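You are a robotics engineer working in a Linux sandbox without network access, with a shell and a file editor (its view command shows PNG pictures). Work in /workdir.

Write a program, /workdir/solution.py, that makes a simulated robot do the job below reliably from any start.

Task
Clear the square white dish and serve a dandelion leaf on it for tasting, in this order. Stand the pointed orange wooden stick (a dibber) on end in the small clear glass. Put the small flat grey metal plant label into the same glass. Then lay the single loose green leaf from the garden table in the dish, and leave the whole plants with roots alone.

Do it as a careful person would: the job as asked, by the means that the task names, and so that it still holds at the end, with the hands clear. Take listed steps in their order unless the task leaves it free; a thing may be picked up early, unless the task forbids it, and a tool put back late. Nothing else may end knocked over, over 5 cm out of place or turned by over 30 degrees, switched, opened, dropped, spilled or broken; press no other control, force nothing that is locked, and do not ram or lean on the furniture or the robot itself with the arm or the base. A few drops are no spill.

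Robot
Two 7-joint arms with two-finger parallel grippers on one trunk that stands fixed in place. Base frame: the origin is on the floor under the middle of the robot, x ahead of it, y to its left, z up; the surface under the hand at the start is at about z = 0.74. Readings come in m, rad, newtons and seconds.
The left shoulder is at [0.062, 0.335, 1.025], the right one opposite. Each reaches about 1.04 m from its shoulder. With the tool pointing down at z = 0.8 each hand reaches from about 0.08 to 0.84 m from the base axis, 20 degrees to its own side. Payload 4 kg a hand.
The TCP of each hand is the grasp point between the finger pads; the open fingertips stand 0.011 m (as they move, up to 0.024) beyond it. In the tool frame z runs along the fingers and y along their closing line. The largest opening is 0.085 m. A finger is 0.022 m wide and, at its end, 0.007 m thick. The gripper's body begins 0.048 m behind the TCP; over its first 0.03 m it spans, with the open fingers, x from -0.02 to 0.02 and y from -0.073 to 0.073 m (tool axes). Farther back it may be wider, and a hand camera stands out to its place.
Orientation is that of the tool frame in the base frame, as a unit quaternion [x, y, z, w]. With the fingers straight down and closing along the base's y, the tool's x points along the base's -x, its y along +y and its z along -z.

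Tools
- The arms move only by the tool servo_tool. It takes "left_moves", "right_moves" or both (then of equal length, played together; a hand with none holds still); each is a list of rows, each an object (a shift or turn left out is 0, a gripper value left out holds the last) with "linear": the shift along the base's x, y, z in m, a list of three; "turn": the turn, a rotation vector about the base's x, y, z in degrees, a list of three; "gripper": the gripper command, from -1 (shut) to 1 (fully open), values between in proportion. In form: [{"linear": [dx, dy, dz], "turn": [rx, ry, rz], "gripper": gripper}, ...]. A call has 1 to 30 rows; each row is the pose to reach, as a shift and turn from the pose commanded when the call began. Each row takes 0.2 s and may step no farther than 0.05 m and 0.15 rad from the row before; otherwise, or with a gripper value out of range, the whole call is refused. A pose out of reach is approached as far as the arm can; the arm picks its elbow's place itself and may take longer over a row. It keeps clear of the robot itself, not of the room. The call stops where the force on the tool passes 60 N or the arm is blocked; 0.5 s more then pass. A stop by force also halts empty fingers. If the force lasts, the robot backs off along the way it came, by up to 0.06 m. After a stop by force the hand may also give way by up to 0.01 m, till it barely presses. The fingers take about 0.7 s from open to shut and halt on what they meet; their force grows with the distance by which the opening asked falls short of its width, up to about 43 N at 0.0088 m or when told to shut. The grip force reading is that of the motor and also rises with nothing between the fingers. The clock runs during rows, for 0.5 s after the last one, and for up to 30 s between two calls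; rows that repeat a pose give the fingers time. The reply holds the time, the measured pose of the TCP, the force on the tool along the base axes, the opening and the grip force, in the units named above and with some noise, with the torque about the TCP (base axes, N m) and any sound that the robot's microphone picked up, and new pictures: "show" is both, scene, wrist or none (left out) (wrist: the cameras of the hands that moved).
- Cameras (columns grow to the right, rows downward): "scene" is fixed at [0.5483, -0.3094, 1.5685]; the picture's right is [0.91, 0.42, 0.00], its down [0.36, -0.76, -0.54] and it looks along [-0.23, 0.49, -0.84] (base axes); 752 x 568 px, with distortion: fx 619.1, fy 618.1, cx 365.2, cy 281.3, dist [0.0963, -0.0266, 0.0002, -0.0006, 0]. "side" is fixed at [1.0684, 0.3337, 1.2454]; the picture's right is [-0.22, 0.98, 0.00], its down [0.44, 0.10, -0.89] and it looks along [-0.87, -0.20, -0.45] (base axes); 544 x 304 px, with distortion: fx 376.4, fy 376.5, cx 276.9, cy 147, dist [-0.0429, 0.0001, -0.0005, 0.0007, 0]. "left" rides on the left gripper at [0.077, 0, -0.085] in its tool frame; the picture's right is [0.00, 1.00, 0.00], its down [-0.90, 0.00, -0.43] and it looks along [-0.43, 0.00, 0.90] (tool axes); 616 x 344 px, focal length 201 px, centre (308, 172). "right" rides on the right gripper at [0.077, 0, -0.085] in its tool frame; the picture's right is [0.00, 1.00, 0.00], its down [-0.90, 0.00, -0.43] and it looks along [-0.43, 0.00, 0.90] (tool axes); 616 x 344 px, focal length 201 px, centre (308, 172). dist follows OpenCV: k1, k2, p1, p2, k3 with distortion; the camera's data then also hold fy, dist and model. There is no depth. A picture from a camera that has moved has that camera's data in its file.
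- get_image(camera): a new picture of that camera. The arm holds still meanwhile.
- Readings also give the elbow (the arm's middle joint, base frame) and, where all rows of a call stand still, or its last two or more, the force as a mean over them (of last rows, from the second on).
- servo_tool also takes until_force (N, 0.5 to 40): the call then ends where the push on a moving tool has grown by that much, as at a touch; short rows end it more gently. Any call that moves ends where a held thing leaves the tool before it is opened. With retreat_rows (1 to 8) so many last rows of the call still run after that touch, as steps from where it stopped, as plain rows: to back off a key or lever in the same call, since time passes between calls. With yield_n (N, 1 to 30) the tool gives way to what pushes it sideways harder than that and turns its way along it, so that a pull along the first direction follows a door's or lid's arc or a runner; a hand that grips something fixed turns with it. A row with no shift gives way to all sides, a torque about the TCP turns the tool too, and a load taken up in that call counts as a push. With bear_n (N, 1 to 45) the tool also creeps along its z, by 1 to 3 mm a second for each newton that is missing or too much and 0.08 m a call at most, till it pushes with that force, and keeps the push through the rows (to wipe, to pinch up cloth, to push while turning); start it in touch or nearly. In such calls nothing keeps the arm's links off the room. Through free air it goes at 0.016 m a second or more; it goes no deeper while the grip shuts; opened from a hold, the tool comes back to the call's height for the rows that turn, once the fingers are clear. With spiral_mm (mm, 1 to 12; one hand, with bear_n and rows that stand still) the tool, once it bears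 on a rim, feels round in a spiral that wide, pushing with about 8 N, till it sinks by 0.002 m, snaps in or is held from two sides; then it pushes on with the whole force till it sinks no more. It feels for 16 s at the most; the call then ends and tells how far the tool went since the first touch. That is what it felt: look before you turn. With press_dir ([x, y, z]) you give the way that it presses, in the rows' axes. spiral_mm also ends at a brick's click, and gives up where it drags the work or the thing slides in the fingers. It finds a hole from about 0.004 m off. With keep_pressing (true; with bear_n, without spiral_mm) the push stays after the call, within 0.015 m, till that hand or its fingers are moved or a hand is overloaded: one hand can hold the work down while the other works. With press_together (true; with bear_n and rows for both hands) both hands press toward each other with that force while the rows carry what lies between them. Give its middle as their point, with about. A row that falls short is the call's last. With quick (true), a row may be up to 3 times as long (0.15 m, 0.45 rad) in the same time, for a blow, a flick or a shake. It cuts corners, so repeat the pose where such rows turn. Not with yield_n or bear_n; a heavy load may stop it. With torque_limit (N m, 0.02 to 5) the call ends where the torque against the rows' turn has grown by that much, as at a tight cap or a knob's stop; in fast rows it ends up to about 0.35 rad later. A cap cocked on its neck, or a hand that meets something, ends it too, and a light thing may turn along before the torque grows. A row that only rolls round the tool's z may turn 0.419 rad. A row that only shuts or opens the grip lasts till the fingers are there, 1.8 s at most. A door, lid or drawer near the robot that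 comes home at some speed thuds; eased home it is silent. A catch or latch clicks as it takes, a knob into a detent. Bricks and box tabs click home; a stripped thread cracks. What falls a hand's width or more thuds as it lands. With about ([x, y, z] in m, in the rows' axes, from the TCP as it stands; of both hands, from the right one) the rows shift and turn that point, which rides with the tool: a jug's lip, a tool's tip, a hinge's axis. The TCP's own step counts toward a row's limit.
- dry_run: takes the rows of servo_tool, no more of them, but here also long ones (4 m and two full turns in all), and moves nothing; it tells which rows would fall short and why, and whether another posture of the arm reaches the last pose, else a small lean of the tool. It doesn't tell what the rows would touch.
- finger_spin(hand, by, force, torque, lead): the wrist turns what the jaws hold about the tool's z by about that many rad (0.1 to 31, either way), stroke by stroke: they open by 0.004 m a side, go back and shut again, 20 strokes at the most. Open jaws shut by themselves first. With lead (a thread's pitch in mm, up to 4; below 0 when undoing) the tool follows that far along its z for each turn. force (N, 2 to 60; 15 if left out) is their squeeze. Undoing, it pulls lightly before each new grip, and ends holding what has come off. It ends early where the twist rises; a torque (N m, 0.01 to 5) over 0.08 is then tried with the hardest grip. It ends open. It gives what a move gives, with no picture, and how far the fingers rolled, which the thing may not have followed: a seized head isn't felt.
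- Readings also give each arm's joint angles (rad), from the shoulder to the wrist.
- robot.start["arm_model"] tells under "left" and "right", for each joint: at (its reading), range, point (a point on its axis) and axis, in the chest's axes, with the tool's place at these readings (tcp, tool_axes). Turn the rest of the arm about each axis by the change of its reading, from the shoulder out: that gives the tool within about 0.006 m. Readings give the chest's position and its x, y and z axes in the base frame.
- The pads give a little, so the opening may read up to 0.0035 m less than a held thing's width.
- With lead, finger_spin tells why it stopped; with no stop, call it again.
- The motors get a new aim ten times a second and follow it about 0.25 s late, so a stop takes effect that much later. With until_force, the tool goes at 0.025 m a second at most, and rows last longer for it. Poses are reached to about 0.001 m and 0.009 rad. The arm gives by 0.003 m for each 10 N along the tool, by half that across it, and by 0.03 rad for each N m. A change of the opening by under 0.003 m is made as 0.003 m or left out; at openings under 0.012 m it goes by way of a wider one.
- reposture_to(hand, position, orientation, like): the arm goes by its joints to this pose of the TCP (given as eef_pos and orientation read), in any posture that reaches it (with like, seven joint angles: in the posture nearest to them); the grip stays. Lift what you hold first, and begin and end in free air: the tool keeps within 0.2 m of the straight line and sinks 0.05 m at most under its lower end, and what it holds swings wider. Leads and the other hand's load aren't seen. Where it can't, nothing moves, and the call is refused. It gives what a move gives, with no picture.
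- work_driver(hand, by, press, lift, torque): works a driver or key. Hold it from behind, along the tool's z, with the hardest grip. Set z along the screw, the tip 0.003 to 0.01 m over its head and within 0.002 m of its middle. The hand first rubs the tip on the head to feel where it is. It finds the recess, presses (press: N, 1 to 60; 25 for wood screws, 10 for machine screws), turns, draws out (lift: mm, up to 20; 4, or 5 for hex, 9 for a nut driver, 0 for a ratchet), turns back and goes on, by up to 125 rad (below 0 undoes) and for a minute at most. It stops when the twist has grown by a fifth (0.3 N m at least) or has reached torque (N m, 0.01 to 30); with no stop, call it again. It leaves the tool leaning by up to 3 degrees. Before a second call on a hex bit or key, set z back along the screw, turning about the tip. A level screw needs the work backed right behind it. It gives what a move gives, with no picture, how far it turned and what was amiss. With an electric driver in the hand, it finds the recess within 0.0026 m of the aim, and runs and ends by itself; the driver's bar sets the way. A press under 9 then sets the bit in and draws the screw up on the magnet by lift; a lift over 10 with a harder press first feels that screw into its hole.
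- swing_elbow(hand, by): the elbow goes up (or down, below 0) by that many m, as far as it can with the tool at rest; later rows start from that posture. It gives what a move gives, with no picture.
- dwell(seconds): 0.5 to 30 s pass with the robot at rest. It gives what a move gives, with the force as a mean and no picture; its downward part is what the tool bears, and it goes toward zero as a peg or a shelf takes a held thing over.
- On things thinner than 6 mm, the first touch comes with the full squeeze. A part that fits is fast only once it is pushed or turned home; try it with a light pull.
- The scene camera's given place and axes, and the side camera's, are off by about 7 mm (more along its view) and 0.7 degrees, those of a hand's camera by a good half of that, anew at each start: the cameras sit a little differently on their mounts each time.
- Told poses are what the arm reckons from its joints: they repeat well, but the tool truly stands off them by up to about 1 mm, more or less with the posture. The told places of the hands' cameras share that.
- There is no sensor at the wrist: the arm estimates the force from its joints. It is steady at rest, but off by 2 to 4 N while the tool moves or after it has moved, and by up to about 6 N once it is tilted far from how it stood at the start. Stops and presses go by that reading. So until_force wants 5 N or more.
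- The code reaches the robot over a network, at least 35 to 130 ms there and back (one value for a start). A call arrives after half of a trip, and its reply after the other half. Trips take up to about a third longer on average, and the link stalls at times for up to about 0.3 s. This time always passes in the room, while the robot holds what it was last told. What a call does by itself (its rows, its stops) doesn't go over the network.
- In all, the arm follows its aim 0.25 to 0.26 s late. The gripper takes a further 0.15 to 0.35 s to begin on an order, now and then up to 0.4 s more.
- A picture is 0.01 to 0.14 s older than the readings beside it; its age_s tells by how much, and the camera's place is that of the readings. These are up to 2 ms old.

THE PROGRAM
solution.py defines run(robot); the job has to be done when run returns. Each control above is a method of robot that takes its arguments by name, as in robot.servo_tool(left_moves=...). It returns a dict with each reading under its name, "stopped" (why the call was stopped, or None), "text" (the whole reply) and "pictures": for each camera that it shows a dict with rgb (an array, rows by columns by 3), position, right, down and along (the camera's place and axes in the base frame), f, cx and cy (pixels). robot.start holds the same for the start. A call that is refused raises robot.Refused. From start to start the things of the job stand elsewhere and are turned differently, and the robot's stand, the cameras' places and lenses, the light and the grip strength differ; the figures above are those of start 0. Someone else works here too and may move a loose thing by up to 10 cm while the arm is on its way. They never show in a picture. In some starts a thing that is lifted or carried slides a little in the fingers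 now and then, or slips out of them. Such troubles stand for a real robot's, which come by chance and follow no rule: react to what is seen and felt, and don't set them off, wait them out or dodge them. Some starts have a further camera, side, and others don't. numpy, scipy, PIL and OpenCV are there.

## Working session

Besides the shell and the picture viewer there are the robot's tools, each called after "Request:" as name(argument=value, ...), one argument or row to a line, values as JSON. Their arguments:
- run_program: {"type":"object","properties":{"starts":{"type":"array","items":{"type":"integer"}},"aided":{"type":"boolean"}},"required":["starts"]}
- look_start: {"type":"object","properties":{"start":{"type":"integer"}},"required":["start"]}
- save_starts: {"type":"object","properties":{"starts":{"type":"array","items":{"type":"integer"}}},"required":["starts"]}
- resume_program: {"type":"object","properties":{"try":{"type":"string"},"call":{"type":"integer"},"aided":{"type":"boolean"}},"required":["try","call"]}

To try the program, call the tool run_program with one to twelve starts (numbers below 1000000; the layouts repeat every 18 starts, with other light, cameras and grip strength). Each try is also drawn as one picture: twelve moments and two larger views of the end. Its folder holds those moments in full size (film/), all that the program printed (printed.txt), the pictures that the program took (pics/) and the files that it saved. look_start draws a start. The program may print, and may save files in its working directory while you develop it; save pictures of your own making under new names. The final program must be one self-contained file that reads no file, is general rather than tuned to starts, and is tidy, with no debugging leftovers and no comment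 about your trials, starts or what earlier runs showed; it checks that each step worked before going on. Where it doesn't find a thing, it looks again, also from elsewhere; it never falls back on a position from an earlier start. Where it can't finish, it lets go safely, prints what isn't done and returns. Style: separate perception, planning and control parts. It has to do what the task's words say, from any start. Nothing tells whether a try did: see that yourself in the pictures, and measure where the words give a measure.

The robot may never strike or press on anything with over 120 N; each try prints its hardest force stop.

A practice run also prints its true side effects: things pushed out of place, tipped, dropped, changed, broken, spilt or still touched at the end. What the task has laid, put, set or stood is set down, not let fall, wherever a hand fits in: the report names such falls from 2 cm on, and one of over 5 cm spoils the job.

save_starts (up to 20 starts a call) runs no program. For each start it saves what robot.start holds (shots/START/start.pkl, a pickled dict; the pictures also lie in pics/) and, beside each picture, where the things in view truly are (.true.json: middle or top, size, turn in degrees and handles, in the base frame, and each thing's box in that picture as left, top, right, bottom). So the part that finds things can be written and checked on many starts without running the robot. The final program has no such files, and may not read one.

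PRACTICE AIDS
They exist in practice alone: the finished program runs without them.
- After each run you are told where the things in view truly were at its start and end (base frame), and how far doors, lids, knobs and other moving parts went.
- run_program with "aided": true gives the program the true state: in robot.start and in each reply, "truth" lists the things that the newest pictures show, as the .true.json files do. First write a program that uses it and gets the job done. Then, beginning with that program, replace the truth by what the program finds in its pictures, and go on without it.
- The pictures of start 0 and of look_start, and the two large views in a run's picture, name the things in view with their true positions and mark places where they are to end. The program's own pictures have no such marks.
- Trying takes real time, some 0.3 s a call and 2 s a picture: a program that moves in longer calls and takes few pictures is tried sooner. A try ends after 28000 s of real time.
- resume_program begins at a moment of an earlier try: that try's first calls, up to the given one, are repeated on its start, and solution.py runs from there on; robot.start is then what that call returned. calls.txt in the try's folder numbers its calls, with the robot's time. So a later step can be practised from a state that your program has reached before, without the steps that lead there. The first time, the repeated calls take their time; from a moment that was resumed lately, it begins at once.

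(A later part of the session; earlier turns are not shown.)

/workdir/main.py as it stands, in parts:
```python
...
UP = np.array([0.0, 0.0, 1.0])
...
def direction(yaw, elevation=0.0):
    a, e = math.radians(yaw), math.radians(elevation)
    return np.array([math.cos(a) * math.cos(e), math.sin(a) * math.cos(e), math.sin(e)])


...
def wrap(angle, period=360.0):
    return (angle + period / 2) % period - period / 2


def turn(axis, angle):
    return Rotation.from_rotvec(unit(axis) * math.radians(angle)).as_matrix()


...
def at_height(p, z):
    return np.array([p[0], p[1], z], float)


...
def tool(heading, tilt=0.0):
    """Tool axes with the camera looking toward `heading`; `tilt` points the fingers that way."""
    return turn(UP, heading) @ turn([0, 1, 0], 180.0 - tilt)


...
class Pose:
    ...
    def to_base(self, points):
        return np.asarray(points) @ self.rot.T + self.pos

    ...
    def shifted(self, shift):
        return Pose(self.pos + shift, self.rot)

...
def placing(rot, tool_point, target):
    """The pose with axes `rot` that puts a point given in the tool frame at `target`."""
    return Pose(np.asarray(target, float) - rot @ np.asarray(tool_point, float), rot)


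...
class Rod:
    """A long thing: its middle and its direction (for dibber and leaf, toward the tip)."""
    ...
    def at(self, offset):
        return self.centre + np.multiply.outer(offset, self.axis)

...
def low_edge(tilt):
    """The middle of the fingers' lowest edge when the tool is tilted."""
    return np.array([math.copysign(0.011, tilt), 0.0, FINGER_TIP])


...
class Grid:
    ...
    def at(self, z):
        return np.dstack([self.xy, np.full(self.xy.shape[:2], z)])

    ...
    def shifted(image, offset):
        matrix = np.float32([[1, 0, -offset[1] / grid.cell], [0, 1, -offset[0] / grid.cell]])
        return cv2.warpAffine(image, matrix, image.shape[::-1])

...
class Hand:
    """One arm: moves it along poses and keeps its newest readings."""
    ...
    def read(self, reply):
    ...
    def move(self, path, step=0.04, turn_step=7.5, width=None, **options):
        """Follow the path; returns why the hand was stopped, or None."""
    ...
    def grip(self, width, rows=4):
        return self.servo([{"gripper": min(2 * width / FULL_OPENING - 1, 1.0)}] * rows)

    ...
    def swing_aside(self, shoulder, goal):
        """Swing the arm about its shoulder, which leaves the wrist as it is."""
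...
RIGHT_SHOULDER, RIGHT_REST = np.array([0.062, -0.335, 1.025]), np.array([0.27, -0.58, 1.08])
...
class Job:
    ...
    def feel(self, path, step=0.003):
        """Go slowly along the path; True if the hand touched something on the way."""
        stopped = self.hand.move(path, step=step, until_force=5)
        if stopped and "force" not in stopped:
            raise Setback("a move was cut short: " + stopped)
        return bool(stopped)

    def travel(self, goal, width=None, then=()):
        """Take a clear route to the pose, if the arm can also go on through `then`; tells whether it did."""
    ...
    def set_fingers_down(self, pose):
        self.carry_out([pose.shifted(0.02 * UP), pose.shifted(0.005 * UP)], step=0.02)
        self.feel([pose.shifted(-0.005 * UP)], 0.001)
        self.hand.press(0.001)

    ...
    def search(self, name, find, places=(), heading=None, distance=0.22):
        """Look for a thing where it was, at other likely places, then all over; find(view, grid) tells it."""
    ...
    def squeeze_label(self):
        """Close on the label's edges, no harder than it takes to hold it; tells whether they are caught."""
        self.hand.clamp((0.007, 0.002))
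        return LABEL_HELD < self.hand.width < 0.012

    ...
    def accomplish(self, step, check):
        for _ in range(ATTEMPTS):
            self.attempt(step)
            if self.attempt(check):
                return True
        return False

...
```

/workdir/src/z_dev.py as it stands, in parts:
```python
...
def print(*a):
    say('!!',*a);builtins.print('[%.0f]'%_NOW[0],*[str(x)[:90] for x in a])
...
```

```bash
cd /workdir; cat > xp1.py <<'EOF'

def run(robot):
    import random
    job=Job(robot);hand=job.hand;out=open('out.txt','w')
    Hand(robot, "right").swing_aside(RIGHT_SHOULDER, RIGHT_REST)
    job.accomplish(job.survey, lambda: job.world.glass)
    job.accomplish(job.stand_dibber, job.dibber_is_in)
    lab=job.search("label", job.find_label, [job.world.dish.centre], 170)
    def truth():
        r=robot.servo_tool(left_moves=[{}],show='wrist');hand.read(r)
        t=[t for t in r['truth'] if t['name']=='zinc plant label' and 'top' not in t]
        return t[0] if t else None
    def pinch(c,yaw,tilt,off):
        return placing(tool(yaw,tilt),low_edge(tilt),at_height(Rod(c,direction(yaw)).at(off),0.7457))
    t=truth();c0=np.array(t['centre'])+0.008*direction(68)
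    job.travel(pinch(c0,158,-15,0.02).shifted(0.04*UP),0.015)
    trials=list(TRIALS);random.Random(int(1e4*robot.start['left_eef_pos'][0])).shuffle(trials)
    for name,tilt,off,soft,lift,hard in trials:
        t=truth()
        if not t or t['centre'][2]<0.745: print('gone',t and t['centre'],file=out);break
        yaw=158+wrap(t['yaw']-158,180)
        pose=pinch(np.array(t['centre']),yaw,tilt,off)
        hand.move([pose.shifted(0.005*UP)],width=0.016,step=0.01)
        job.feel([pose.shifted(-0.005 * UP)], 0.001);zt=hand.pose.pos[2]
        z0=hand.pose.pos[2];o=[]
        def note():o.append('%.1f/%.0f'%(hand.width*1e3,hand.squeeze))
        hand.grip(soft*0.001,1);note();res='ok'
        if hand.width<0.008:res='RIDE'
        else:
            hand.move([hand.pose.shifted(lift*0.001*UP)],step=0.003);note();z1=hand.pose.pos[2];t=truth();o.append('up%.1f t%s'%((z1-z0)*1e3,t and t['tilt']))
            if hard: hand.grip(hard*0.001,1);note()
            if hand.width<0.0085:res='MISS'
            else:
                st=hand.move([Pose(at_height(hand.pose.pos,z0+0.013),hand.pose.rot)],step=0.005);t=truth()
                o.append('%s,t%s'%(t and t['centre'][2],t and t['tilt']))
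                if st or not t or t['centre'][2]<0.749:res='SLIP'
        back=pinch(c0,158,tilt,off).shifted(0.0015*UP)
        print(name,res,'zt %.1f z0 %.1f'%((zt-pose.pos[2])*1e3,(z0-pose.pos[2])*1e3),*o,file=out,flush=True)
        if res=='ok': hand.move([back.shifted(0.010*UP),back.shifted(0.003*UP)],step=0.008)
        hand.grip(0.016,1);hand.move([hand.pose.shifted(0.025*UP)],step=0.02)
EOF
(cat main.py xp1.py; cat <<'EOF'
TRIALS=[('t-15_hard',-15,0.02,8.8,3,5),('t-1_hard',-1,0.026,8.8,3,5),('t+10_hard',10,0.008,8.8,3,5),('t+10_hi_hard',10,0.008,8.8,9,5),('t-15_soft',-15,0.02,8.8,3,0),('t-1_soft',-1,0.026,8.8,3,0),('t-15mid_soft',-15,0.004,8.8,3,0)]*5
EOF
) > solution.py; python -c "import solution"; cat > xs.py <<'EOF'
import glob,sys,collections,numpy as np
R=collections.defaultdict(lambda:collections.defaultdict(str))
for d in sorted(sum((glob.glob('runs/%s_*'%a) for a in sys.argv[1:]),[])):
    L=open(d+'/out.txt').read().split('\n')[:-1]
    print(d[5:],len(L),L[-2:] if 'gone' in L[-1] else '')
    for l in L:
        a=l.split()
        if a[0]!='gone':R[a[0]][d[-3:]]+=a[1][0]
for k in sorted(R):
    s=''.join(R[k].values());print(k,'%d/%d'%(s.count('o'),len(s)),dict(R[k]))
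EOF
```

```text
(no output)
```

Request:
run_program(
  starts=[117,111,109,116],
  aided=true,
)

```text
start 117: the program ran to its end; ended at 292 s after 193 calls; force stops 0; side effects: none; picture: runs/031_start117/film.png
truly, at the start (base frame, m): wooden dibber middle [0.48, 0.113, 0.76], turned 161.0 degrees; small glass top [0.312, 0.121, 0.749], turned -59.0 degrees; zinc plant label middle [0.514, 0.121, 0.747], turned -22.0 degrees; dandelion leaf middle [0.47, -0.171, 0.741], its own corners [[0.418, -0.118, 0.741], [0.481, -0.215, 0.743], [0.514, -0.204, 0.743], [0.423, -0.114, 0.741]], 100% lying open; dish top [0.527, 0.141, 0.746], turned 71.0 degrees; twine spool middle [0.506, 0.036, 0.778], turned 90.0 degrees; twine end middle [0.552, 0.032, 0.752]; short twine middle [0.591, -0.023, 0.741]; square dish middle [0.527, 0.141, 0.749], turned 71.0 degrees; small glass middle [0.312, 0.121, 0.769], turned -59.0 degrees; twine coil middle [0.592, 0.064, 0.742]; cigarette stub middle [0.661, 0.046, 0.76], turned 98.0 degrees; cigarette stub middle [0.668, 0.036, 0.753], turned 170.0 degrees; cigarette stub middle [0.675, 0.048, 0.76], turned 78.0 degrees; wooden salad bowl middle [0.715, 0.46, 0.795], turned 90.0 degrees; cigarette stub middle [0.674, 0.047, 0.753], turned -174.0 degrees
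truly, at the end (base frame, m): wooden dibber middle [0.293, 0.126, 0.812], turned 168.0 degrees; small glass top [0.312, 0.121, 0.749], turned -59.0 degrees; zinc plant label middle [0.518, 0.128, 0.741], turned -25.0 degrees; dandelion leaf middle [0.47, -0.171, 0.741], its own corners [[0.418, -0.118, 0.741], [0.481, -0.215, 0.743], [0.514, -0.204, 0.743], [0.423, -0.114, 0.741]], 100% lying open; dish top [0.527, 0.142, 0.746], turned 71.0 degrees; square dish middle [0.527, 0.142, 0.749], turned 71.0 degrees; twine spool middle [0.506, 0.036, 0.778], turned 90.0 degrees; twine end middle [0.552, 0.032, 0.752]; twine coil middle [0.592, 0.064, 0.742]; cigarette stub middle [0.661, 0.046, 0.76], turned 98.0 degrees; cigarette stub middle [0.667, 0.058, 0.753], turned 174.0 degrees; cigarette stub middle [0.672, 0.069, 0.753], turned -178.0 degrees; short twine middle [0.591, -0.023, 0.741]; ashtray middle [0.67, 0.052, 0.753], turned 90.0 degrees; small glass middle [0.312, 0.121, 0.769], turned -59.0 degrees; cigarette stub middle [0.675, 0.048, 0.76], turned 78.0 degrees
a move was cut short: stopped in row 5 (left hand): the held thing left the tool; the commanded pose is now the measured one

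start 111: the program ran to its end; ended at 547 s after 401 calls; force stops 0; side effects: none; picture: runs/031_start111/film.png
truly, at the start (base frame, m): wooden dibber middle [0.53, 0.112, 0.76], turned 161.0 degrees; small glass top [0.54, 0.392, 0.749], turned -116.0 degrees; zinc plant label middle [0.565, 0.121, 0.747], turned -22.0 degrees; dandelion leaf middle [0.52, -0.171, 0.741], its own corners [[0.468, -0.118, 0.741], [0.531, -0.215, 0.743], [0.564, -0.204, 0.743], [0.473, -0.114, 0.741]], 100% lying open; dish top [0.578, 0.141, 0.746], turned 71.0 degrees; twine spool middle [0.556, 0.036, 0.778], turned 90.0 degrees; small glass middle [0.54, 0.392, 0.769], turned -116.0 degrees; twine end middle [0.602, 0.032, 0.752]; short twine middle [0.641, -0.023, 0.741]; twine coil middle [0.642, 0.064, 0.742]; square dish middle [0.577, 0.141, 0.749], turned 71.0 degrees; cigarette stub middle [0.711, 0.046, 0.76], turned 98.0 degrees; cigarette stub middle [0.718, 0.036, 0.753], turned 170.0 degrees; cigarette stub middle [0.725, 0.048, 0.76], turned 78.0 degrees; wooden salad bowl middle [0.765, 0.46, 0.795], turned 90.0 degrees; cigarette stub middle [0.717, 0.058, 0.753], turned 174.0 degrees
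truly, at the end (base frame, m): wooden dibber middle [0.531, 0.409, 0.812], turned 121.0 degrees; small glass top [0.54, 0.392, 0.749], turned -116.0 degrees; zinc plant label middle [0.565, 0.127, 0.747], turned -27.0 degrees; dandelion leaf middle [0.52, -0.171, 0.741], its own corners [[0.468, -0.118, 0.741], [0.531, -0.215, 0.743], [0.564, -0.204, 0.743], [0.473, -0.114, 0.741]], 100% lying open; dish top [0.577, 0.142, 0.746], turned 71.0 degrees; square dish middle [0.577, 0.142, 0.749], turned 71.0 degrees; twine spool middle [0.556, 0.036, 0.778], turned 90.0 degrees; twine end middle [0.602, 0.032, 0.752]; twine coil middle [0.642, 0.064, 0.742]; cigarette stub middle [0.711, 0.046, 0.76], turned 98.0 degrees; cigarette stub middle [0.717, 0.058, 0.753], turned 174.0 degrees; cigarette stub middle [0.722, 0.069, 0.753], turned -178.0 degrees; short twine middle [0.641, -0.023, 0.741]; ashtray middle [0.72, 0.052, 0.753], turned 90.0 degrees; cigarette stub middle [0.725, 0.048, 0.76], turned 78.0 degrees; cigarette stub middle [0.724, 0.047, 0.753], turned -174.0 degrees

start 109: the program ran to its end; ended at 603 s after 447 calls; force stops 0; side effects: none; picture: runs/031_start109/film.png
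truly, at the start (base frame, m): wooden dibber middle [0.53, 0.163, 0.76], turned 161.0 degrees; small glass top [0.39, 0.251, 0.749], turned -46.0 degrees; zinc plant label middle [0.564, 0.171, 0.747], turned -22.0 degrees; dandelion leaf middle [0.52, -0.121, 0.741], its own corners [[0.468, -0.068, 0.741], [0.531, -0.165, 0.743], [0.564, -0.154, 0.743], [0.473, -0.064, 0.741]], 100% lying open; dish top [0.577, 0.191, 0.746], turned 71.0 degrees; small glass middle [0.39, 0.251, 0.769], turned -46.0 degrees; twine spool middle [0.556, 0.086, 0.778], turned 90.0 degrees; wooden salad bowl middle [0.765, 0.51, 0.795], turned 90.0 degrees; square dish middle [0.577, 0.191, 0.749], turned 71.0 degrees; twine end middle [0.602, 0.082, 0.752]; short twine middle [0.641, 0.027, 0.741]; twine coil middle [0.642, 0.114, 0.742]; dandelion flower middle [0.838, 0.298, 0.748], turned 124.0 degrees; cigarette stub middle [0.722, 0.12, 0.753], turned -178.0 degrees; dandelion flower middle [0.866, 0.338, 0.748], turned 113.0 degrees; cigarette stub middle [0.717, 0.109, 0.753], turned 174.0 degrees
truly, at the end (base frame, m): wooden dibber middle [0.372, 0.24, 0.812], turned -149.0 degrees; small glass top [0.39, 0.251, 0.749], turned -46.0 degrees; zinc plant label middle [0.567, 0.183, 0.747], turned -26.0 degrees; dandelion leaf middle [0.52, -0.121, 0.741], its own corners [[0.468, -0.068, 0.741], [0.531, -0.165, 0.743], [0.564, -0.154, 0.743], [0.473, -0.064, 0.741]], 100% lying open; dish top [0.577, 0.192, 0.746], turned 72.0 degrees; square dish middle [0.577, 0.192, 0.749], turned 72.0 degrees; twine spool middle [0.556, 0.086, 0.778], turned 90.0 degrees; twine end middle [0.602, 0.082, 0.752]; twine coil middle [0.642, 0.114, 0.742]; small glass middle [0.39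, 0.251, 0.769], turned -46.0 degrees; cigarette stub middle [0.711, 0.097, 0.76], turned 98.0 degrees; cigarette stub middle [0.717, 0.109, 0.753], turned 174.0 degrees; cigarette stub middle [0.722, 0.12, 0.753], turned -178.0 degrees; short twine middle [0.641, 0.027, 0.741]; ashtray middle [0.72, 0.103, 0.753], turned 90.0 degrees; cigarette stub middle [0.725, 0.099, 0.76], turned 78.0 degrees
a move was cut short: stopped in row 5 (left hand): the held thing left the tool; the commanded pose is now the measured one

start 116: the program ran to its end; ended at 549 s after 401 calls; force stops 0; side effects: none; picture: runs/031_start116/film.png
truly, at the start (base frame, m): wooden dibber middle [0.43, 0.162, 0.76], turned 161.0 degrees; small glass top [0.363, 0.408, 0.749], turned -8.0 degrees; zinc plant label middle [0.465, 0.171, 0.747], turned -22.0 degrees; dandelion leaf middle [0.42, -0.121, 0.741], its own corners [[0.368, -0.068, 0.741], [0.431, -0.165, 0.743], [0.464, -0.154, 0.743], [0.373, -0.064, 0.741]], 100% lying open; dish top [0.478, 0.191, 0.746], turned 71.0 degrees; twine spool middle [0.456, 0.086, 0.778], turned 90.0 degrees; wooden salad bowl middle [0.665, 0.51, 0.795], turned 90.0 degrees; small glass middle [0.363, 0.408, 0.769], turned -8.0 degrees; twine end middle [0.502, 0.082, 0.752]; short twine middle [0.541, 0.027, 0.741]; twine coil middle [0.542, 0.114, 0.742]; square dish middle [0.477, 0.191, 0.749], turned 71.0 degrees; cigarette stub middle [0.611, 0.096, 0.76], turned 98.0 degrees; cigarette stub middle [0.618, 0.086, 0.753], turned 170.0 degrees; cigarette stub middle [0.625, 0.098, 0.76], turned 78.0 degrees; cigarette stub middle [0.617, 0.108, 0.753], turned 174.0 degrees
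truly, at the end (base frame, m): wooden dibber middle [0.344, 0.413, 0.812], turned 165.0 degrees; small glass top [0.363, 0.408, 0.749], turned -8.0 degrees; zinc plant label middle [0.467, 0.179, 0.747], turned -32.0 degrees; dandelion leaf middle [0.42, -0.121, 0.741], its own corners [[0.368, -0.068, 0.741], [0.431, -0.165, 0.743], [0.464, -0.154, 0.743], [0.373, -0.064, 0.741]], 100% lying open; dish top [0.477, 0.191, 0.746], turned 71.0 degrees; square dish middle [0.477, 0.191, 0.749], turned 71.0 degrees; twine spool middle [0.456, 0.086, 0.778], turned 90.0 degrees; twine end middle [0.502, 0.082, 0.752]; twine coil middle [0.542, 0.114, 0.742]; cigarette stub middle [0.611, 0.096, 0.76], turned 98.0 degrees; cigarette stub middle [0.617, 0.108, 0.753], turned 174.0 degrees; cigarette stub middle [0.622, 0.119, 0.753], turned -178.0 degrees; short twine middle [0.541, 0.027, 0.741]; ashtray middle [0.62, 0.102, 0.753], turned 90.0 degrees; cigarette stub middle [0.625, 0.098, 0.76], turned 78.0 degrees; cigarette stub middle [0.624, 0.097, 0.753], turned -174.0 degrees
```

```bash
cd /workdir; python xs.py 031; sort runs/031_start109/out.txt | cut -d' ' -f1,2,4,7- | cut -c1-80
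```

```text
031_start109 35 
031_start111 35 
031_start116 35 
031_start117 13 ['t+10_hard MISS zt 0.2 z0 0.2 9.6/19 9.3/0 up1.2 t1 4.3/0', 'gone [0.518, 0.128, 0.741]']
t+10_hard 5/18 {'109': 'MMoMM', '111': 'MoMoo', '116': 'MMMMo', '117': 'MMM'}
t+10_hi_hard 5/17 {'109': 'MMMMo', '111': 'MMMoo', '116': 'MoMMo', '117': 'MM'}
t-15_hard 4/15 {'109': 'SMooM', '111': 'MMoMM', '116': 'MMMoM'}
t-15_soft 4/17 {'109': 'SSSSS', '111': 'oMoSo', '116': 'SSSSo', '117': 'SS'}
t-15mid_soft 10/16 {'109': 'ooSoo', '111': 'ooooM', '116': 'SSoSS', '117': 'o'}
t-1_hard 0/18 {'109': 'MMMMM', '111': 'MMMMM', '116': 'MMMMM', '117': 'MMM'}
t-1_soft 0/16 {'109': 'SSSSM', '111': 'SMMMS', '116': 'SSMSS', '117': 'S'}
t+10_hard MISS 0.2 9.7/1 9.7/1 up2.7 t1 6.0/0
t+10_hard MISS 0.3 9.7/0 9.7/0 up2.6 t1 4.4/0
t+10_hard MISS 0.3 9.7/2 8.5/0 up2.6 t1 3.9/0
t+10_hard MISS 0.5 9.7/3 9.7/2 up2.5 t1 0.0/0
t+10_hard ok 0.1 9.7/2 9.7/1 up2.7 t0 9.7/18 0.759,t0
t+10_hi_hard MISS 0.1 9.7/0 9.7/0 up8.9 t1 4.4/0
t+10_hi_hard MISS 0.3 9.7/0 9.7/0 up9.0 t1 4.8/0
t+10_hi_hard MISS 0.3 9.7/3 8.0/0 up8.8 t1 5.5/0
t+10_hi_hard MISS 0.4 9.7/0 9.7/0 up8.6 t1 3.9/0
t+10_hi_hard ok 0.4 9.7/1 9.7/1 up8.5 t1 9.7/19 0.76,t1
t-15_hard MISS -0.1 9.7/2 8.5/0 up2.9 t1 4.8/0
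t-15_hard MISS 0.1 9.7/1 9.2/0 up2.8 t1 4.4/0
t-15_hard SLIP -0.1 9.7/1 9.7/1 up3.3 t2 9.2/18 0.747,t1
t-15_hard ok -0.1 9.7/1 9.7/1 up3.0 t2 9.7/18 0.758,t2
t-15_hard ok -0.1 9.7/2 9.7/2 up3.1 t2 9.7/19 0.759,t2
t-15_soft SLIP -0.0 9.7/0 9.7/0 up2.7 t1 0.747,t1
t-15_soft SLIP -0.0 9.7/1 9.7/1 up2.9 t2 0.747,t1
t-15_soft SLIP -0.1 9.7/2 9.7/1 up3.1 t2 0.747,t1
t-15_soft SLIP 0.1 9.7/0 9.2/0 up2.7 t1 0.747,t1
t-15_soft SLIP 0.2 9.7/1 9.7/0 up2.6 t1 0.747,t1
t-15mid_soft SLIP 0.4 9.7/0 9.7/0 up2.8 t1 0.747,t1
t-15mid_soft ok 0.2 9.7/1 9.7/1 up2.6 t1 0.759,t1
t-15mid_soft ok 0.2 9.7/2 9.7/1 up2.6 t1 0.76,t1
t-15mid_soft ok 0.2 9.7/2 9.7/2 up2.2 t1 0.76,t1
t-15mid_soft ok 0.3 9.7/3 9.7/3 up2.2 t1 0.76,t1
t-1_hard MISS -0.1 8.5/0 8.0/0 up2.2 t1 3.9/0
t-1_hard MISS -0.1 9.7/0 9.7/0 up2.5 t1 6.0/0
t-1_hard MISS -0.2 9.2/0 8.7/0 up3.0 t1 5.5/0
t-1_hard MISS -0.2 9.2/0 9.2/0 up2.9 t1 4.4/0
t-1_hard MISS 0.0 9.2/0 8.7/0 up2.5 t1 5.5/0
t-1_soft MISS -0.1 8.0/0 8.0/0 up2.4 t1
t-1_soft SLIP -0.1 9.9/0 9.7/0 up2.4 t1 0.747,t1
t-1_soft SLIP -0.2 9.7/0 9.2/0 up2.4 t1 0.747,t1
t-1_soft SLIP -0.2 9.7/1 9.7/0 up2.8 t1 0.747,t1
t-1_soft SLIP 0.0 8.5/0 8.5/0 up2.8 t1 0.747,t1
```

```bash
cd /workdir; cat > xp1.py <<'EOF'

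def run(robot):
    import random
    job=Job(robot);hand=job.hand;out=open('out.txt','w')
    Hand(robot, "right").swing_aside(RIGHT_SHOULDER, RIGHT_REST)
    job.accomplish(job.survey, lambda: job.world.glass)
    job.accomplish(job.stand_dibber, job.dibber_is_in)
    lab=job.search("label", job.find_label, [job.world.dish.centre], 170)
    def truth():
        r=robot.servo_tool(left_moves=[{}],show='wrist');hand.read(r)
        t=[t for t in r['truth'] if t['name']=='zinc plant label' and 'top' not in t]
        return t[0] if t else None
    def pinch(c,yaw,tilt,off,z=0.740):
        return placing(tool(yaw,tilt),low_edge(tilt),at_height(Rod(c,direction(yaw)).at(off),z))
    t=truth();c1=np.array(t['centre']);c0=c1+[0.01,0.135,0]
    for _ in range(4):
        t=truth();p=pinch(np.array(t['centre']),158,-15,0.012,0.7457)
        job.travel(p.shifted(0.04*UP),0.015);job.set_fingers_down(p)
        if job.squeeze_label() and not hand.move([hand.pose.shifted(0.004*UP),hand.pose.shifted(0.03*UP),pinch(c0,158,-15,0.012).shifted(0.035*UP),pinch(c0,158,-15,0.012).shifted(0.003*UP)],step=0.012):break
        hand.grip(0.016,1);hand.move([hand.pose.shifted(0.04*UP)],step=0.02)
    hand.grip(0.016,1);hand.move([hand.pose.shifted(0.03*UP)],step=0.02)
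    trials=list(TRIALS);random.Random(int(1e4*robot.start['left_eef_pos'][0])).shuffle(trials)
    for name,tilt,off,press,widths in trials:
        t=truth()
        if not t or t['centre'][2]<0.739: print('gone',t and t['centre'],file=out);break
        yaw=158+wrap(t['yaw']-158,180)
        pose=pinch(np.array(t['centre']),yaw,tilt,off)
        hand.move([pose.shifted(0.012*UP),pose.shifted(0.004*UP)],width=0.016,step=0.02)
        job.feel([pose.shifted(-0.005 * UP)], 0.001);zt=hand.pose.pos[2]
        if press:hand.press(press*0.001)
        z0=hand.pose.pos[2];o=[];res='ok'
        for w in widths:
            hand.grip(w*0.001,1);o.append('%.1f/%.0f'%(hand.width*1e3,hand.squeeze))
        o.append('rise %.1f'%((hand.pose.pos[2]-z0)*1e3))
        back=pinch(c0,158,tilt,off).shifted(0.0025*UP)
        if hand.width<0.008:res='RIDE'
        else:
            st=hand.move([hand.pose.shifted(0.004*UP),back.shifted(0.012*UP),back],step=0.008)
            if st or hand.width<0.008:res='SLIP'
        print(name,res,'zt %.1f z0 %.1f'%((zt-pose.pos[2])*1e3,(z0-pose.pos[2])*1e3),*o,t['centre'][2],file=out,flush=True)
        hand.grip(0.016,1);hand.move([hand.pose.shifted(0.025*UP)],step=0.025)
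EOF
(cat main.py xp1.py; cat <<'EOF'
TRIALS=[(f't{t}_o{o}',t,o*0.001,1,(1,)) for t,o in ((-15,20),(-15,2),(-30,20),(-30,2),(-44,20),(-44,2),(-8,20))]*10
EOF
) > solution.py; python -c "import solution"
```

```text
(no output)
```

Request:
run_program(
  starts=[117,112],
  aided=true,
)

```text
start 117: the program ran to its end; ended at 197 s after 113 calls; force stops 0; side effects: plant label on the floor; plant label was dropped, not set down; picture: runs/032_start117/film.png
truly, at the start (base frame, m): wooden dibber middle [0.48, 0.113, 0.76], turned 161.0 degrees; small glass top [0.312, 0.121, 0.749], turned -59.0 degrees; zinc plant label middle [0.514, 0.121, 0.747], turned -22.0 degrees; dandelion leaf middle [0.47, -0.171, 0.741], its own corners [[0.418, -0.118, 0.741], [0.481, -0.215, 0.743], [0.514, -0.204, 0.743], [0.423, -0.114, 0.741]], 100% lying open; dish top [0.527, 0.141, 0.746], turned 71.0 degrees; twine spool middle [0.506, 0.036, 0.778], turned 90.0 degrees; twine end middle [0.552, 0.032, 0.752]; short twine middle [0.591, -0.023, 0.741]; square dish middle [0.527, 0.141, 0.749], turned 71.0 degrees; small glass middle [0.312, 0.121, 0.769], turned -59.0 degrees; twine coil middle [0.592, 0.064, 0.742]; cigarette stub middle [0.661, 0.046, 0.76], turned 98.0 degrees; cigarette stub middle [0.668, 0.036, 0.753], turned 170.0 degrees; cigarette stub middle [0.675, 0.048, 0.76], turned 78.0 degrees; wooden salad bowl middle [0.715, 0.46, 0.795], turned 90.0 degrees; cigarette stub middle [0.674, 0.047, 0.753], turned -174.0 degrees
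truly, at the end (base frame, m): wooden dibber middle [0.293, 0.126, 0.812], turned 163.0 degrees; small glass top [0.312, 0.121, 0.749], turned -59.0 degrees; zinc plant label middle [0.535, 0.415, 0.001], turned 116.0 degrees; dandelion leaf middle [0.47, -0.171, 0.741], its own corners [[0.418, -0.118, 0.741], [0.481, -0.215, 0.743], [0.514, -0.204, 0.743], [0.423, -0.114, 0.741]], 100% lying open; dish top [0.528, 0.141, 0.746], turned 71.0 degrees; square dish middle [0.527, 0.141, 0.749], turned 71.0 degrees; twine coil middle [0.592, 0.064, 0.742]; twine spool middle [0.506, 0.036, 0.778], turned 90.0 degrees; small glass middle [0.312, 0.121, 0.769], turned -59.0 degrees; twine end middle [0.552, 0.032, 0.752]; cigarette stub middle [0.672, 0.069, 0.753], turned -178.0 degrees; cigarette stub middle [0.667, 0.058, 0.753], turned 174.0 degrees; cigarette stub middle [0.661, 0.046, 0.76], turned 98.0 degrees; ashtray middle [0.67, 0.052, 0.753], turned 90.0 degrees; cigarette stub middle [0.675, 0.048, 0.76], turned 78.0 degrees; cigarette stub middle [0.674, 0.047, 0.753], turned -174.0 degrees

start 112: the program ran to its end; ended at 930 s after 620 calls; force stops 1, the hardest at 60 N; side effects: none; picture: runs/032_start112/film.png
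truly, at the start (base frame, m): wooden dibber middle [0.48, 0.162, 0.76], turned 161.0 degrees; small glass top [0.313, 0.055, 0.749], turned 9.0 degrees; zinc plant label middle [0.515, 0.171, 0.747], turned -22.0 degrees; dandelion leaf middle [0.47, -0.121, 0.741], its own corners [[0.418, -0.068, 0.741], [0.481, -0.165, 0.743], [0.514, -0.154, 0.743], [0.423, -0.064, 0.741]], 100% lying open; dish top [0.528, 0.191, 0.746], turned 71.0 degrees; twine spool middle [0.506, 0.086, 0.778], turned 90.0 degrees; short twine middle [0.591, 0.027, 0.741]; twine end middle [0.552, 0.082, 0.752]; chopping board middle [0.714, -0.161, 0.744], turned -48.0 degrees; cigarette stub middle [0.661, 0.096, 0.76], turned 98.0 degrees; square dish middle [0.527, 0.191, 0.749], turned 71.0 degrees; cigarette stub middle [0.668, 0.086, 0.753], turned 170.0 degrees; twine coil middle [0.592, 0.114, 0.742]; cigarette stub middle [0.675, 0.098, 0.76], turned 78.0 degrees; cigarette stub middle [0.674, 0.097, 0.753], turned -174.0 degrees; cigarette stub middle [0.667, 0.108, 0.753], turned 174.0 degrees
truly, at the end (base frame, m): wooden dibber middle [0.294, 0.06, 0.812], turned 165.0 degrees; small glass top [0.313, 0.055, 0.749], turned 9.0 degrees; zinc plant label middle [0.525, 0.307, 0.741], turned -20.0 degrees; dandelion leaf middle [0.47, -0.121, 0.741], its own corners [[0.418, -0.068, 0.741], [0.481, -0.165, 0.743], [0.514, -0.154, 0.743], [0.423, -0.064, 0.741]], 100% lying open; dish top [0.528, 0.191, 0.746], turned 71.0 degrees; square dish middle [0.528, 0.191, 0.749], turned 71.0 degrees; twine coil middle [0.592, 0.114, 0.742]; twine spool middle [0.506, 0.086, 0.778], turned 90.0 degrees; twine end middle [0.552, 0.082, 0.752]; cigarette stub middle [0.672, 0.119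, 0.753], turned -178.0 degrees; cigarette stub middle [0.667, 0.108, 0.753], turned 174.0 degrees; cigarette stub middle [0.661, 0.096, 0.76], turned 98.0 degrees; ashtray middle [0.67, 0.102, 0.753], turned 90.0 degrees; cigarette stub middle [0.675, 0.098, 0.76], turned 78.0 degrees; cigarette stub middle [0.674, 0.097, 0.753], turned -174.0 degrees; cigarette stub middle [0.668, 0.086, 0.753], turned 170.0 degrees
```

```bash
cd /workdir; python xs.py 032; sort runs/032_start112/out.txt | awk 'NR%4==0' | cut -c1-80
```

```text
032_start112 70 
032_start117 7 ['t-44_o20 RIDE zt 0.4 z0 0.3 0.0/0 rise -0.2 0.741', 'gone [0.535, 0.415, 0.001]']
t-15_o2 11/11 {'112': 'oooooooooo', '117': 'o'}
t-15_o20 5/10 {'112': 'oSooSRSooS'}
t-30_o2 10/10 {'112': 'oooooooooo'}
t-30_o20 8/10 {'112': 'ooooRRoooo'}
t-44_o2 11/11 {'112': 'oooooooooo', '117': 'o'}
t-44_o20 11/13 {'112': 'oooooooooo', '117': 'oSR'}
t-8_o20 9/11 {'112': 'oooRoSoooo', '117': 'o'}
t-15_o2 ok zt -0.1 z0 -0.1 9.5/24 rise 0.0 0.741
t-15_o2 ok zt 0.2 z0 0.1 9.5/24 rise 0.0 0.741
t-15_o20 SLIP zt -0.0 z0 -0.0 9.5/24 rise 0.0 0.741
t-15_o20 ok zt -0.0 z0 -0.0 9.5/25 rise 0.0 0.741
t-15_o20 ok zt 0.2 z0 0.2 9.5/25 rise 0.0 0.741
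t-30_o2 ok zt -0.1 z0 -0.1 9.5/25 rise 0.0 0.741
t-30_o2 ok zt 0.0 z0 0.0 9.5/25 rise 0.0 0.741
t-30_o20 RIDE zt 0.1 z0 0.0 0.0/15 rise 1.0 0.741
t-30_o20 ok zt -0.2 z0 -0.2 9.5/24 rise 0.0 0.741
t-30_o20 ok zt 0.2 z0 0.2 9.5/25 rise 0.0 0.741
t-44_o2 ok zt -0.1 z0 -0.1 10.1/24 rise 0.0 0.741
t-44_o2 ok zt -0.2 z0 -0.2 10.1/25 rise 0.1 0.741
t-44_o20 ok zt -0.0 z0 -0.0 10.1/26 rise 0.2 0.741
t-44_o20 ok zt -0.1 z0 -0.1 10.1/25 rise 0.1 0.741
t-44_o20 ok zt 0.1 z0 -0.0 10.1/25 rise -0.2 0.741
t-8_o20 ok zt 0.0 z0 0.0 9.5/24 rise 0.1 0.741
t-8_o20 ok zt 0.1 z0 0.0 9.5/25 rise 0.0 0.741
```

```bash
cd /workdir; python - <<'EOF'
s=open('xp1.py').read()
a=s.index("    t=truth();c1=");b=s.index("    trials=")
s=s[:a]+"    t=truth();c0=np.array(t['centre'])+0.004*direction(68)\n    job.travel(pinch(c0,158,-15,0.002).shifted(0.04*UP),0.015)\n"+s[b:]
s=s.replace("z=0.740)","z=0.7457)").replace("<0.739","<0.745")
open('xp2.py','w').write(s)
EOF
(cat main.py xp2.py; cat <<'EOF'
TRIALS=[(f't{t}_o{o}_w{w}',t,o*0.001,1,(w,)) for t,o,w in ((-15,2,1),(-25,1,1),(-15,2,7),(-25,1,7),(-20,6,1),(-20,-3,1))]*10
EOF
) > solution.py; python -c "import solution"
```

```text
(no output)
```

Request:
run_program(
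  starts=[111,113],
  aided=true,
)

```text
start 111: the program ran to its end; ended at 114 s after 65 calls; force stops 0; side effects: none; picture: runs/033_start111/film.png
truly, at the start (base frame, m): wooden dibber middle [0.53, 0.112, 0.76], turned 161.0 degrees; small glass top [0.54, 0.392, 0.749], turned -116.0 degrees; zinc plant label middle [0.565, 0.121, 0.747], turned -22.0 degrees; dandelion leaf middle [0.52, -0.171, 0.741], its own corners [[0.468, -0.118, 0.741], [0.531, -0.215, 0.743], [0.564, -0.204, 0.743], [0.473, -0.114, 0.741]], 100% lying open; dish top [0.578, 0.141, 0.746], turned 71.0 degrees; twine spool middle [0.556, 0.036, 0.778], turned 90.0 degrees; small glass middle [0.54, 0.392, 0.769], turned -116.0 degrees; twine end middle [0.602, 0.032, 0.752]; short twine middle [0.641, -0.023, 0.741]; twine coil middle [0.642, 0.064, 0.742]; square dish middle [0.577, 0.141, 0.749], turned 71.0 degrees; cigarette stub middle [0.711, 0.046, 0.76], turned 98.0 degrees; cigarette stub middle [0.718, 0.036, 0.753], turned 170.0 degrees; cigarette stub middle [0.725, 0.048, 0.76], turned 78.0 degrees; wooden salad bowl middle [0.765, 0.46, 0.795], turned 90.0 degrees; cigarette stub middle [0.717, 0.058, 0.753], turned 174.0 degrees
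truly, at the end (base frame, m): wooden dibber middle [0.536, 0.411, 0.812], turned 105.0 degrees; small glass top [0.54, 0.392, 0.749], turned -116.0 degrees; zinc plant label middle [0.565, 0.121, 0.741], turned -24.0 degrees; dandelion leaf middle [0.52, -0.171, 0.741], its own corners [[0.468, -0.118, 0.741], [0.531, -0.215, 0.743], [0.564, -0.204, 0.743], [0.473, -0.114, 0.741]], 100% lying open; dish top [0.578, 0.141, 0.746], turned 71.0 degrees; square dish middle [0.578, 0.141, 0.749], turned 71.0 degrees; twine spool middle [0.556, 0.036, 0.778], turned 90.0 degrees; twine end middle [0.602, 0.032, 0.752]; twine coil middle [0.642, 0.064, 0.742]; cigarette stub middle [0.711, 0.046, 0.76], turned 98.0 degrees; cigarette stub middle [0.717, 0.058, 0.753], turned 174.0 degrees; short twine middle [0.641, -0.023, 0.741]; cigarette stub middle [0.722, 0.069, 0.753], turned -178.0 degrees; ashtray middle [0.72, 0.052, 0.753], turned 90.0 degrees; cigarette stub middle [0.725, 0.048, 0.76], turned 78.0 degrees; cigarette stub middle [0.718, 0.036, 0.753], turned 170.0 degrees

start 113: the program ran to its end; ended at 132 s after 81 calls; force stops 0; side effects: none; picture: runs/033_start113/film.png
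truly, at the start (base frame, m): wooden dibber middle [0.48, 0.163, 0.76], turned 161.0 degrees; small glass top [0.514, 0.43, 0.749], turned 143.0 degrees; zinc plant label middle [0.514, 0.171, 0.747], turned -22.0 degrees; dandelion leaf middle [0.47, -0.121, 0.741], its own corners [[0.418, -0.068, 0.741], [0.481, -0.165, 0.743], [0.514, -0.154, 0.743], [0.423, -0.064, 0.741]], 100% lying open; dish top [0.527, 0.191, 0.746], turned 71.0 degrees; small glass middle [0.514, 0.43, 0.769], turned 143.0 degrees; twine spool middle [0.506, 0.086, 0.778], turned 90.0 degrees; wooden salad bowl middle [0.715, 0.51, 0.795], turned 90.0 degrees; twine end middle [0.552, 0.082, 0.752]; short twine middle [0.591, 0.027, 0.741]; square dish middle [0.527, 0.191, 0.749], turned 71.0 degrees; twine coil middle [0.592, 0.114, 0.742]; cigarette stub middle [0.661, 0.096, 0.76], turned 98.0 degrees; cigarette stub middle [0.668, 0.086, 0.753], turned 170.0 degrees; cigarette stub middle [0.675, 0.098, 0.76], turned 78.0 degrees; cigarette stub middle [0.667, 0.108, 0.753], turned 174.0 degrees
truly, at the end (base frame, m): wooden dibber middle [0.51, 0.448, 0.803], turned 105.0 degrees; small glass top [0.514, 0.43, 0.749], turned 143.0 degrees; zinc plant label middle [0.515, 0.174, 0.741], turned -30.0 degrees; dandelion leaf middle [0.47, -0.121, 0.741], its own corners [[0.418, -0.068, 0.741], [0.481, -0.165, 0.743], [0.514, -0.154, 0.743], [0.423, -0.064, 0.741]], 100% lying open; dish top [0.527, 0.19, 0.746], turned 72.0 degrees; square dish middle [0.527, 0.19, 0.749], turned 72.0 degrees; twine spool middle [0.506, 0.086, 0.778], turned 90.0 degrees; twine end middle [0.552, 0.082, 0.752]; twine coil middle [0.592, 0.114, 0.742]; cigarette stub middle [0.661, 0.096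, 0.76], turned 98.0 degrees; cigarette stub middle [0.667, 0.108, 0.753], turned 174.0 degrees; cigarette stub middle [0.672, 0.119, 0.753], turned -178.0 degrees; short twine middle [0.591, 0.027, 0.741]; ashtray middle [0.67, 0.102, 0.753], turned 90.0 degrees; cigarette stub middle [0.675, 0.098, 0.76], turned 78.0 degrees; cigarette stub middle [0.668, 0.086, 0.753], turned 170.0 degrees
```

```bash
cd /workdir; python xs.py 033; grep -hv " ok " runs/033_*/out.txt | cut -c1-80
```

```text
033_start111 2 ['t-20_o6_w1 RIDE zt 0.4 z0 0.3 0.0/35 rise 0.6 0.747', 'gone [0.565, 0.121, 0.741]']
033_start113 4 ['t-15_o2_w7 RIDE zt 0.7 z0 0.7 7.6/1 rise 0.8 0.747', 'gone [0.515, 0.174, 0.741]']
t-15_o2_w1 1/1 {'113': 'o'}
t-15_o2_w7 0/1 {'113': 'R'}
t-20_o6_w1 0/1 {'111': 'R'}
t-25_o1_w1 1/1 {'113': 'o'}
t-20_o6_w1 RIDE zt 0.4 z0 0.3 0.0/35 rise 0.6 0.747
gone [0.565, 0.121, 0.741]
t-15_o2_w7 RIDE zt 0.7 z0 0.7 7.6/1 rise 0.8 0.747
gone [0.515, 0.174, 0.741]
```

```bash
cd /workdir; python - <<'EOF'
s=open('xp1.py').read()
s=s.replace("""    trials=list""","""    dish=job.world.dish;dc=np.array([t for t in hand.reply.get('truth',[]) if t['name']=='square dish'][0]['centre']) if 0 else dish.centre
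    hand.move([hand.pose.shifted(0.03*UP)],width=0.0)
    for b in (-0.02,-0.01,0.0,0.015,0.03):
        o=[]
        for a in (-0.025,-0.005,0.01,0.025,0.04):
            p=placing(tool(161,-15),low_edge(-15),at_height(dc+a*direction(161)+b*direction(71),0.7457))
            hand.move([Pose(at_height(p.pos,hand.pose.pos[2]),p.rot),p.shifted(0.004*UP)],step=0.02)
            job.feel([p.shifted(-0.005*UP)],0.001)
            o.append('%.1f'%(1e3*(hand.pose.to_base(low_edge(-15))[2]-0.7457)))
            hand.move([hand.pose.shifted(0.008*UP)])
        print('map',b,*o)
    hand.move([hand.pose.shifted(0.03*UP),pinch(c0,158,-20,0).shifted(0.04*UP)],width=0.016)
    trials=list""")
s=s.replace("for name,tilt,off,press,widths in trials","for name,tilt,off,press,widths,roll in trials")
s=s.replace("        pose=pinch(np.array(t['centre']),yaw,tilt,off)\n","        pose=pinch(np.array(t['centre']),yaw,tilt,off);pose=placing(turn(direction(yaw),roll)@pose.rot,low_edge(tilt),pose.to_base(low_edge(tilt)))\n")
s=s.replace("o.append('rise %.1f'%((hand.pose.pos[2]-z0)*1e3))","o.append('rise %.1f roll %.1f'%((hand.pose.pos[2]-z0)*1e3,57.3*hand.pose.rot[2,1]))")
s=s.replace("158,-15,0.012","158,-15,0.02")
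open('xp3.py','w').write(s)
EOF
(cat main.py xp3.py; cat <<'EOF'
TRIALS=[(f'roll{r}',-20,0.002,1,(6,),r) for r in (-3,-1.5,0,1.5,3)]*8
EOF
) > solution.py; python -c "import solution"
```

```text
(no output)
```

Request:
run_program(
  starts=[111,113],
  aided=true,
)

```text
start 111: the program ran to its end; ended at 538 s after 367 calls; force stops 0; side effects: plant label on the floor; picture: runs/034_start111/film.png
truly, at the start (base frame, m): wooden dibber middle [0.53, 0.112, 0.76], turned 161.0 degrees; small glass top [0.54, 0.392, 0.749], turned -116.0 degrees; zinc plant label middle [0.565, 0.121, 0.747], turned -22.0 degrees; dandelion leaf middle [0.52, -0.171, 0.741], its own corners [[0.468, -0.118, 0.741], [0.531, -0.215, 0.743], [0.564, -0.204, 0.743], [0.473, -0.114, 0.741]], 100% lying open; dish top [0.578, 0.141, 0.746], turned 71.0 degrees; twine spool middle [0.556, 0.036, 0.778], turned 90.0 degrees; small glass middle [0.54, 0.392, 0.769], turned -116.0 degrees; twine end middle [0.602, 0.032, 0.752]; short twine middle [0.641, -0.023, 0.741]; twine coil middle [0.642, 0.064, 0.742]; square dish middle [0.577, 0.141, 0.749], turned 71.0 degrees; cigarette stub middle [0.711, 0.046, 0.76], turned 98.0 degrees; cigarette stub middle [0.718, 0.036, 0.753], turned 170.0 degrees; cigarette stub middle [0.725, 0.048, 0.76], turned 78.0 degrees; wooden salad bowl middle [0.765, 0.46, 0.795], turned 90.0 degrees; cigarette stub middle [0.717, 0.058, 0.753], turned 174.0 degrees
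truly, at the end (base frame, m): wooden dibber middle [0.531, 0.409, 0.812], turned 125.0 degrees; small glass top [0.54, 0.392, 0.749], turned -116.0 degrees; zinc plant label middle [0.749, 0.369, 0.001], turned -137.0 degrees; dandelion leaf middle [0.52, -0.171, 0.741], its own corners [[0.468, -0.118, 0.741], [0.531, -0.215, 0.743], [0.564, -0.204, 0.743], [0.473, -0.114, 0.741]], 100% lying open; dish top [0.578, 0.141, 0.746], turned 71.0 degrees; square dish middle [0.578, 0.141, 0.749], turned 71.0 degrees; small glass middle [0.54, 0.392, 0.769], turned -116.0 degrees; twine coil middle [0.642, 0.064, 0.742]; twine spool middle [0.556, 0.036, 0.778], turned 90.0 degrees; twine end middle [0.602, 0.032, 0.752]; cigarette stub middle [0.722, 0.069, 0.753], turned -178.0 degrees; cigarette stub middle [0.717, 0.058, 0.753], turned 174.0 degrees; cigarette stub middle [0.711, 0.046, 0.76], turned 98.0 degrees; ashtray middle [0.72, 0.052, 0.753], turned 90.0 degrees; cigarette stub middle [0.725, 0.048, 0.76], turned 78.0 degrees; cigarette stub middle [0.724, 0.047, 0.753], turned -174.0 degrees
map -0.02 -0.1 0.2 0.1 -0.3 -0.4
map -0.01 0.3 0.4 -0.2 -0.3 -0.5
map 0.0 0.3 0.1 -0.2 -0.2 -0.5
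map 0.015 -0.1 -0.1 -0.2 -0.4 -0.5
map 0.03 -0.1 -0.3 -0.3 -0.3 -0.6

start 113: the program ran to its end; ended at 352 s after 243 calls; force stops 0; side effects: plant label on the floor; picture: runs/034_start113/film.png
truly, at the start (base frame, m): wooden dibber middle [0.48, 0.163, 0.76], turned 161.0 degrees; small glass top [0.514, 0.43, 0.749], turned 143.0 degrees; zinc plant label middle [0.514, 0.171, 0.747], turned -22.0 degrees; dandelion leaf middle [0.47, -0.121, 0.741], its own corners [[0.418, -0.068, 0.741], [0.481, -0.165, 0.743], [0.514, -0.154, 0.743], [0.423, -0.064, 0.741]], 100% lying open; dish top [0.527, 0.191, 0.746], turned 71.0 degrees; small glass middle [0.514, 0.43, 0.769], turned 143.0 degrees; twine spool middle [0.506, 0.086, 0.778], turned 90.0 degrees; wooden salad bowl middle [0.715, 0.51, 0.795], turned 90.0 degrees; twine end middle [0.552, 0.082, 0.752]; short twine middle [0.591, 0.027, 0.741]; square dish middle [0.527, 0.191, 0.749], turned 71.0 degrees; twine coil middle [0.592, 0.114, 0.742]; cigarette stub middle [0.661, 0.096, 0.76], turned 98.0 degrees; cigarette stub middle [0.668, 0.086, 0.753], turned 170.0 degrees; cigarette stub middle [0.675, 0.098, 0.76], turned 78.0 degrees; cigarette stub middle [0.667, 0.108, 0.753], turned 174.0 degrees
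truly, at the end (base frame, m): wooden dibber middle [0.508, 0.449, 0.812], turned 105.0 degrees; small glass top [0.514, 0.43, 0.749], turned 143.0 degrees; zinc plant label middle [0.305, 0.371, 0.001], turned 85.0 degrees; dandelion leaf middle [0.47, -0.121, 0.741], its own corners [[0.418, -0.068, 0.741], [0.481, -0.165, 0.743], [0.514, -0.154, 0.743], [0.423, -0.064, 0.741]], 100% lying open; dish top [0.528, 0.192, 0.746], turned 72.0 degrees; square dish middle [0.528, 0.192, 0.749], turned 72.0 degrees; small glass middle [0.514, 0.43, 0.769], turned 143.0 degrees; twine coil middle [0.592, 0.114, 0.742]; twine spool middle [0.506, 0.086, 0.778], turned 90.0 degrees; twine end middle [0.552, 0.082, 0.752]; cigarette stub middle [0.672, 0.119, 0.753], turned -178.0 degrees; cigarette stub middle [0.667, 0.108, 0.753], turned 174.0 degrees; cigarette stub middle [0.661, 0.096, 0.76], turned 98.0 degrees; ashtray middle [0.67, 0.102, 0.753], turned 90.0 degrees; cigarette stub middle [0.675, 0.098, 0.76], turned 78.0 degrees; cigarette stub middle [0.674, 0.097, 0.753], turned -174.0 degrees
map -0.02 0.7 0.2 0.1 -0.2 -0.7
map -0.01 0.4 0.4 0.2 -0.3 -0.4
map 0.0 0.4 0.6 0.1 -0.3 -0.5
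map 0.015 -0.0 -0.0 0.4 -0.5 -0.3
map 0.03 -0.2 -0.2 -0.3 -0.1 -0.4
```

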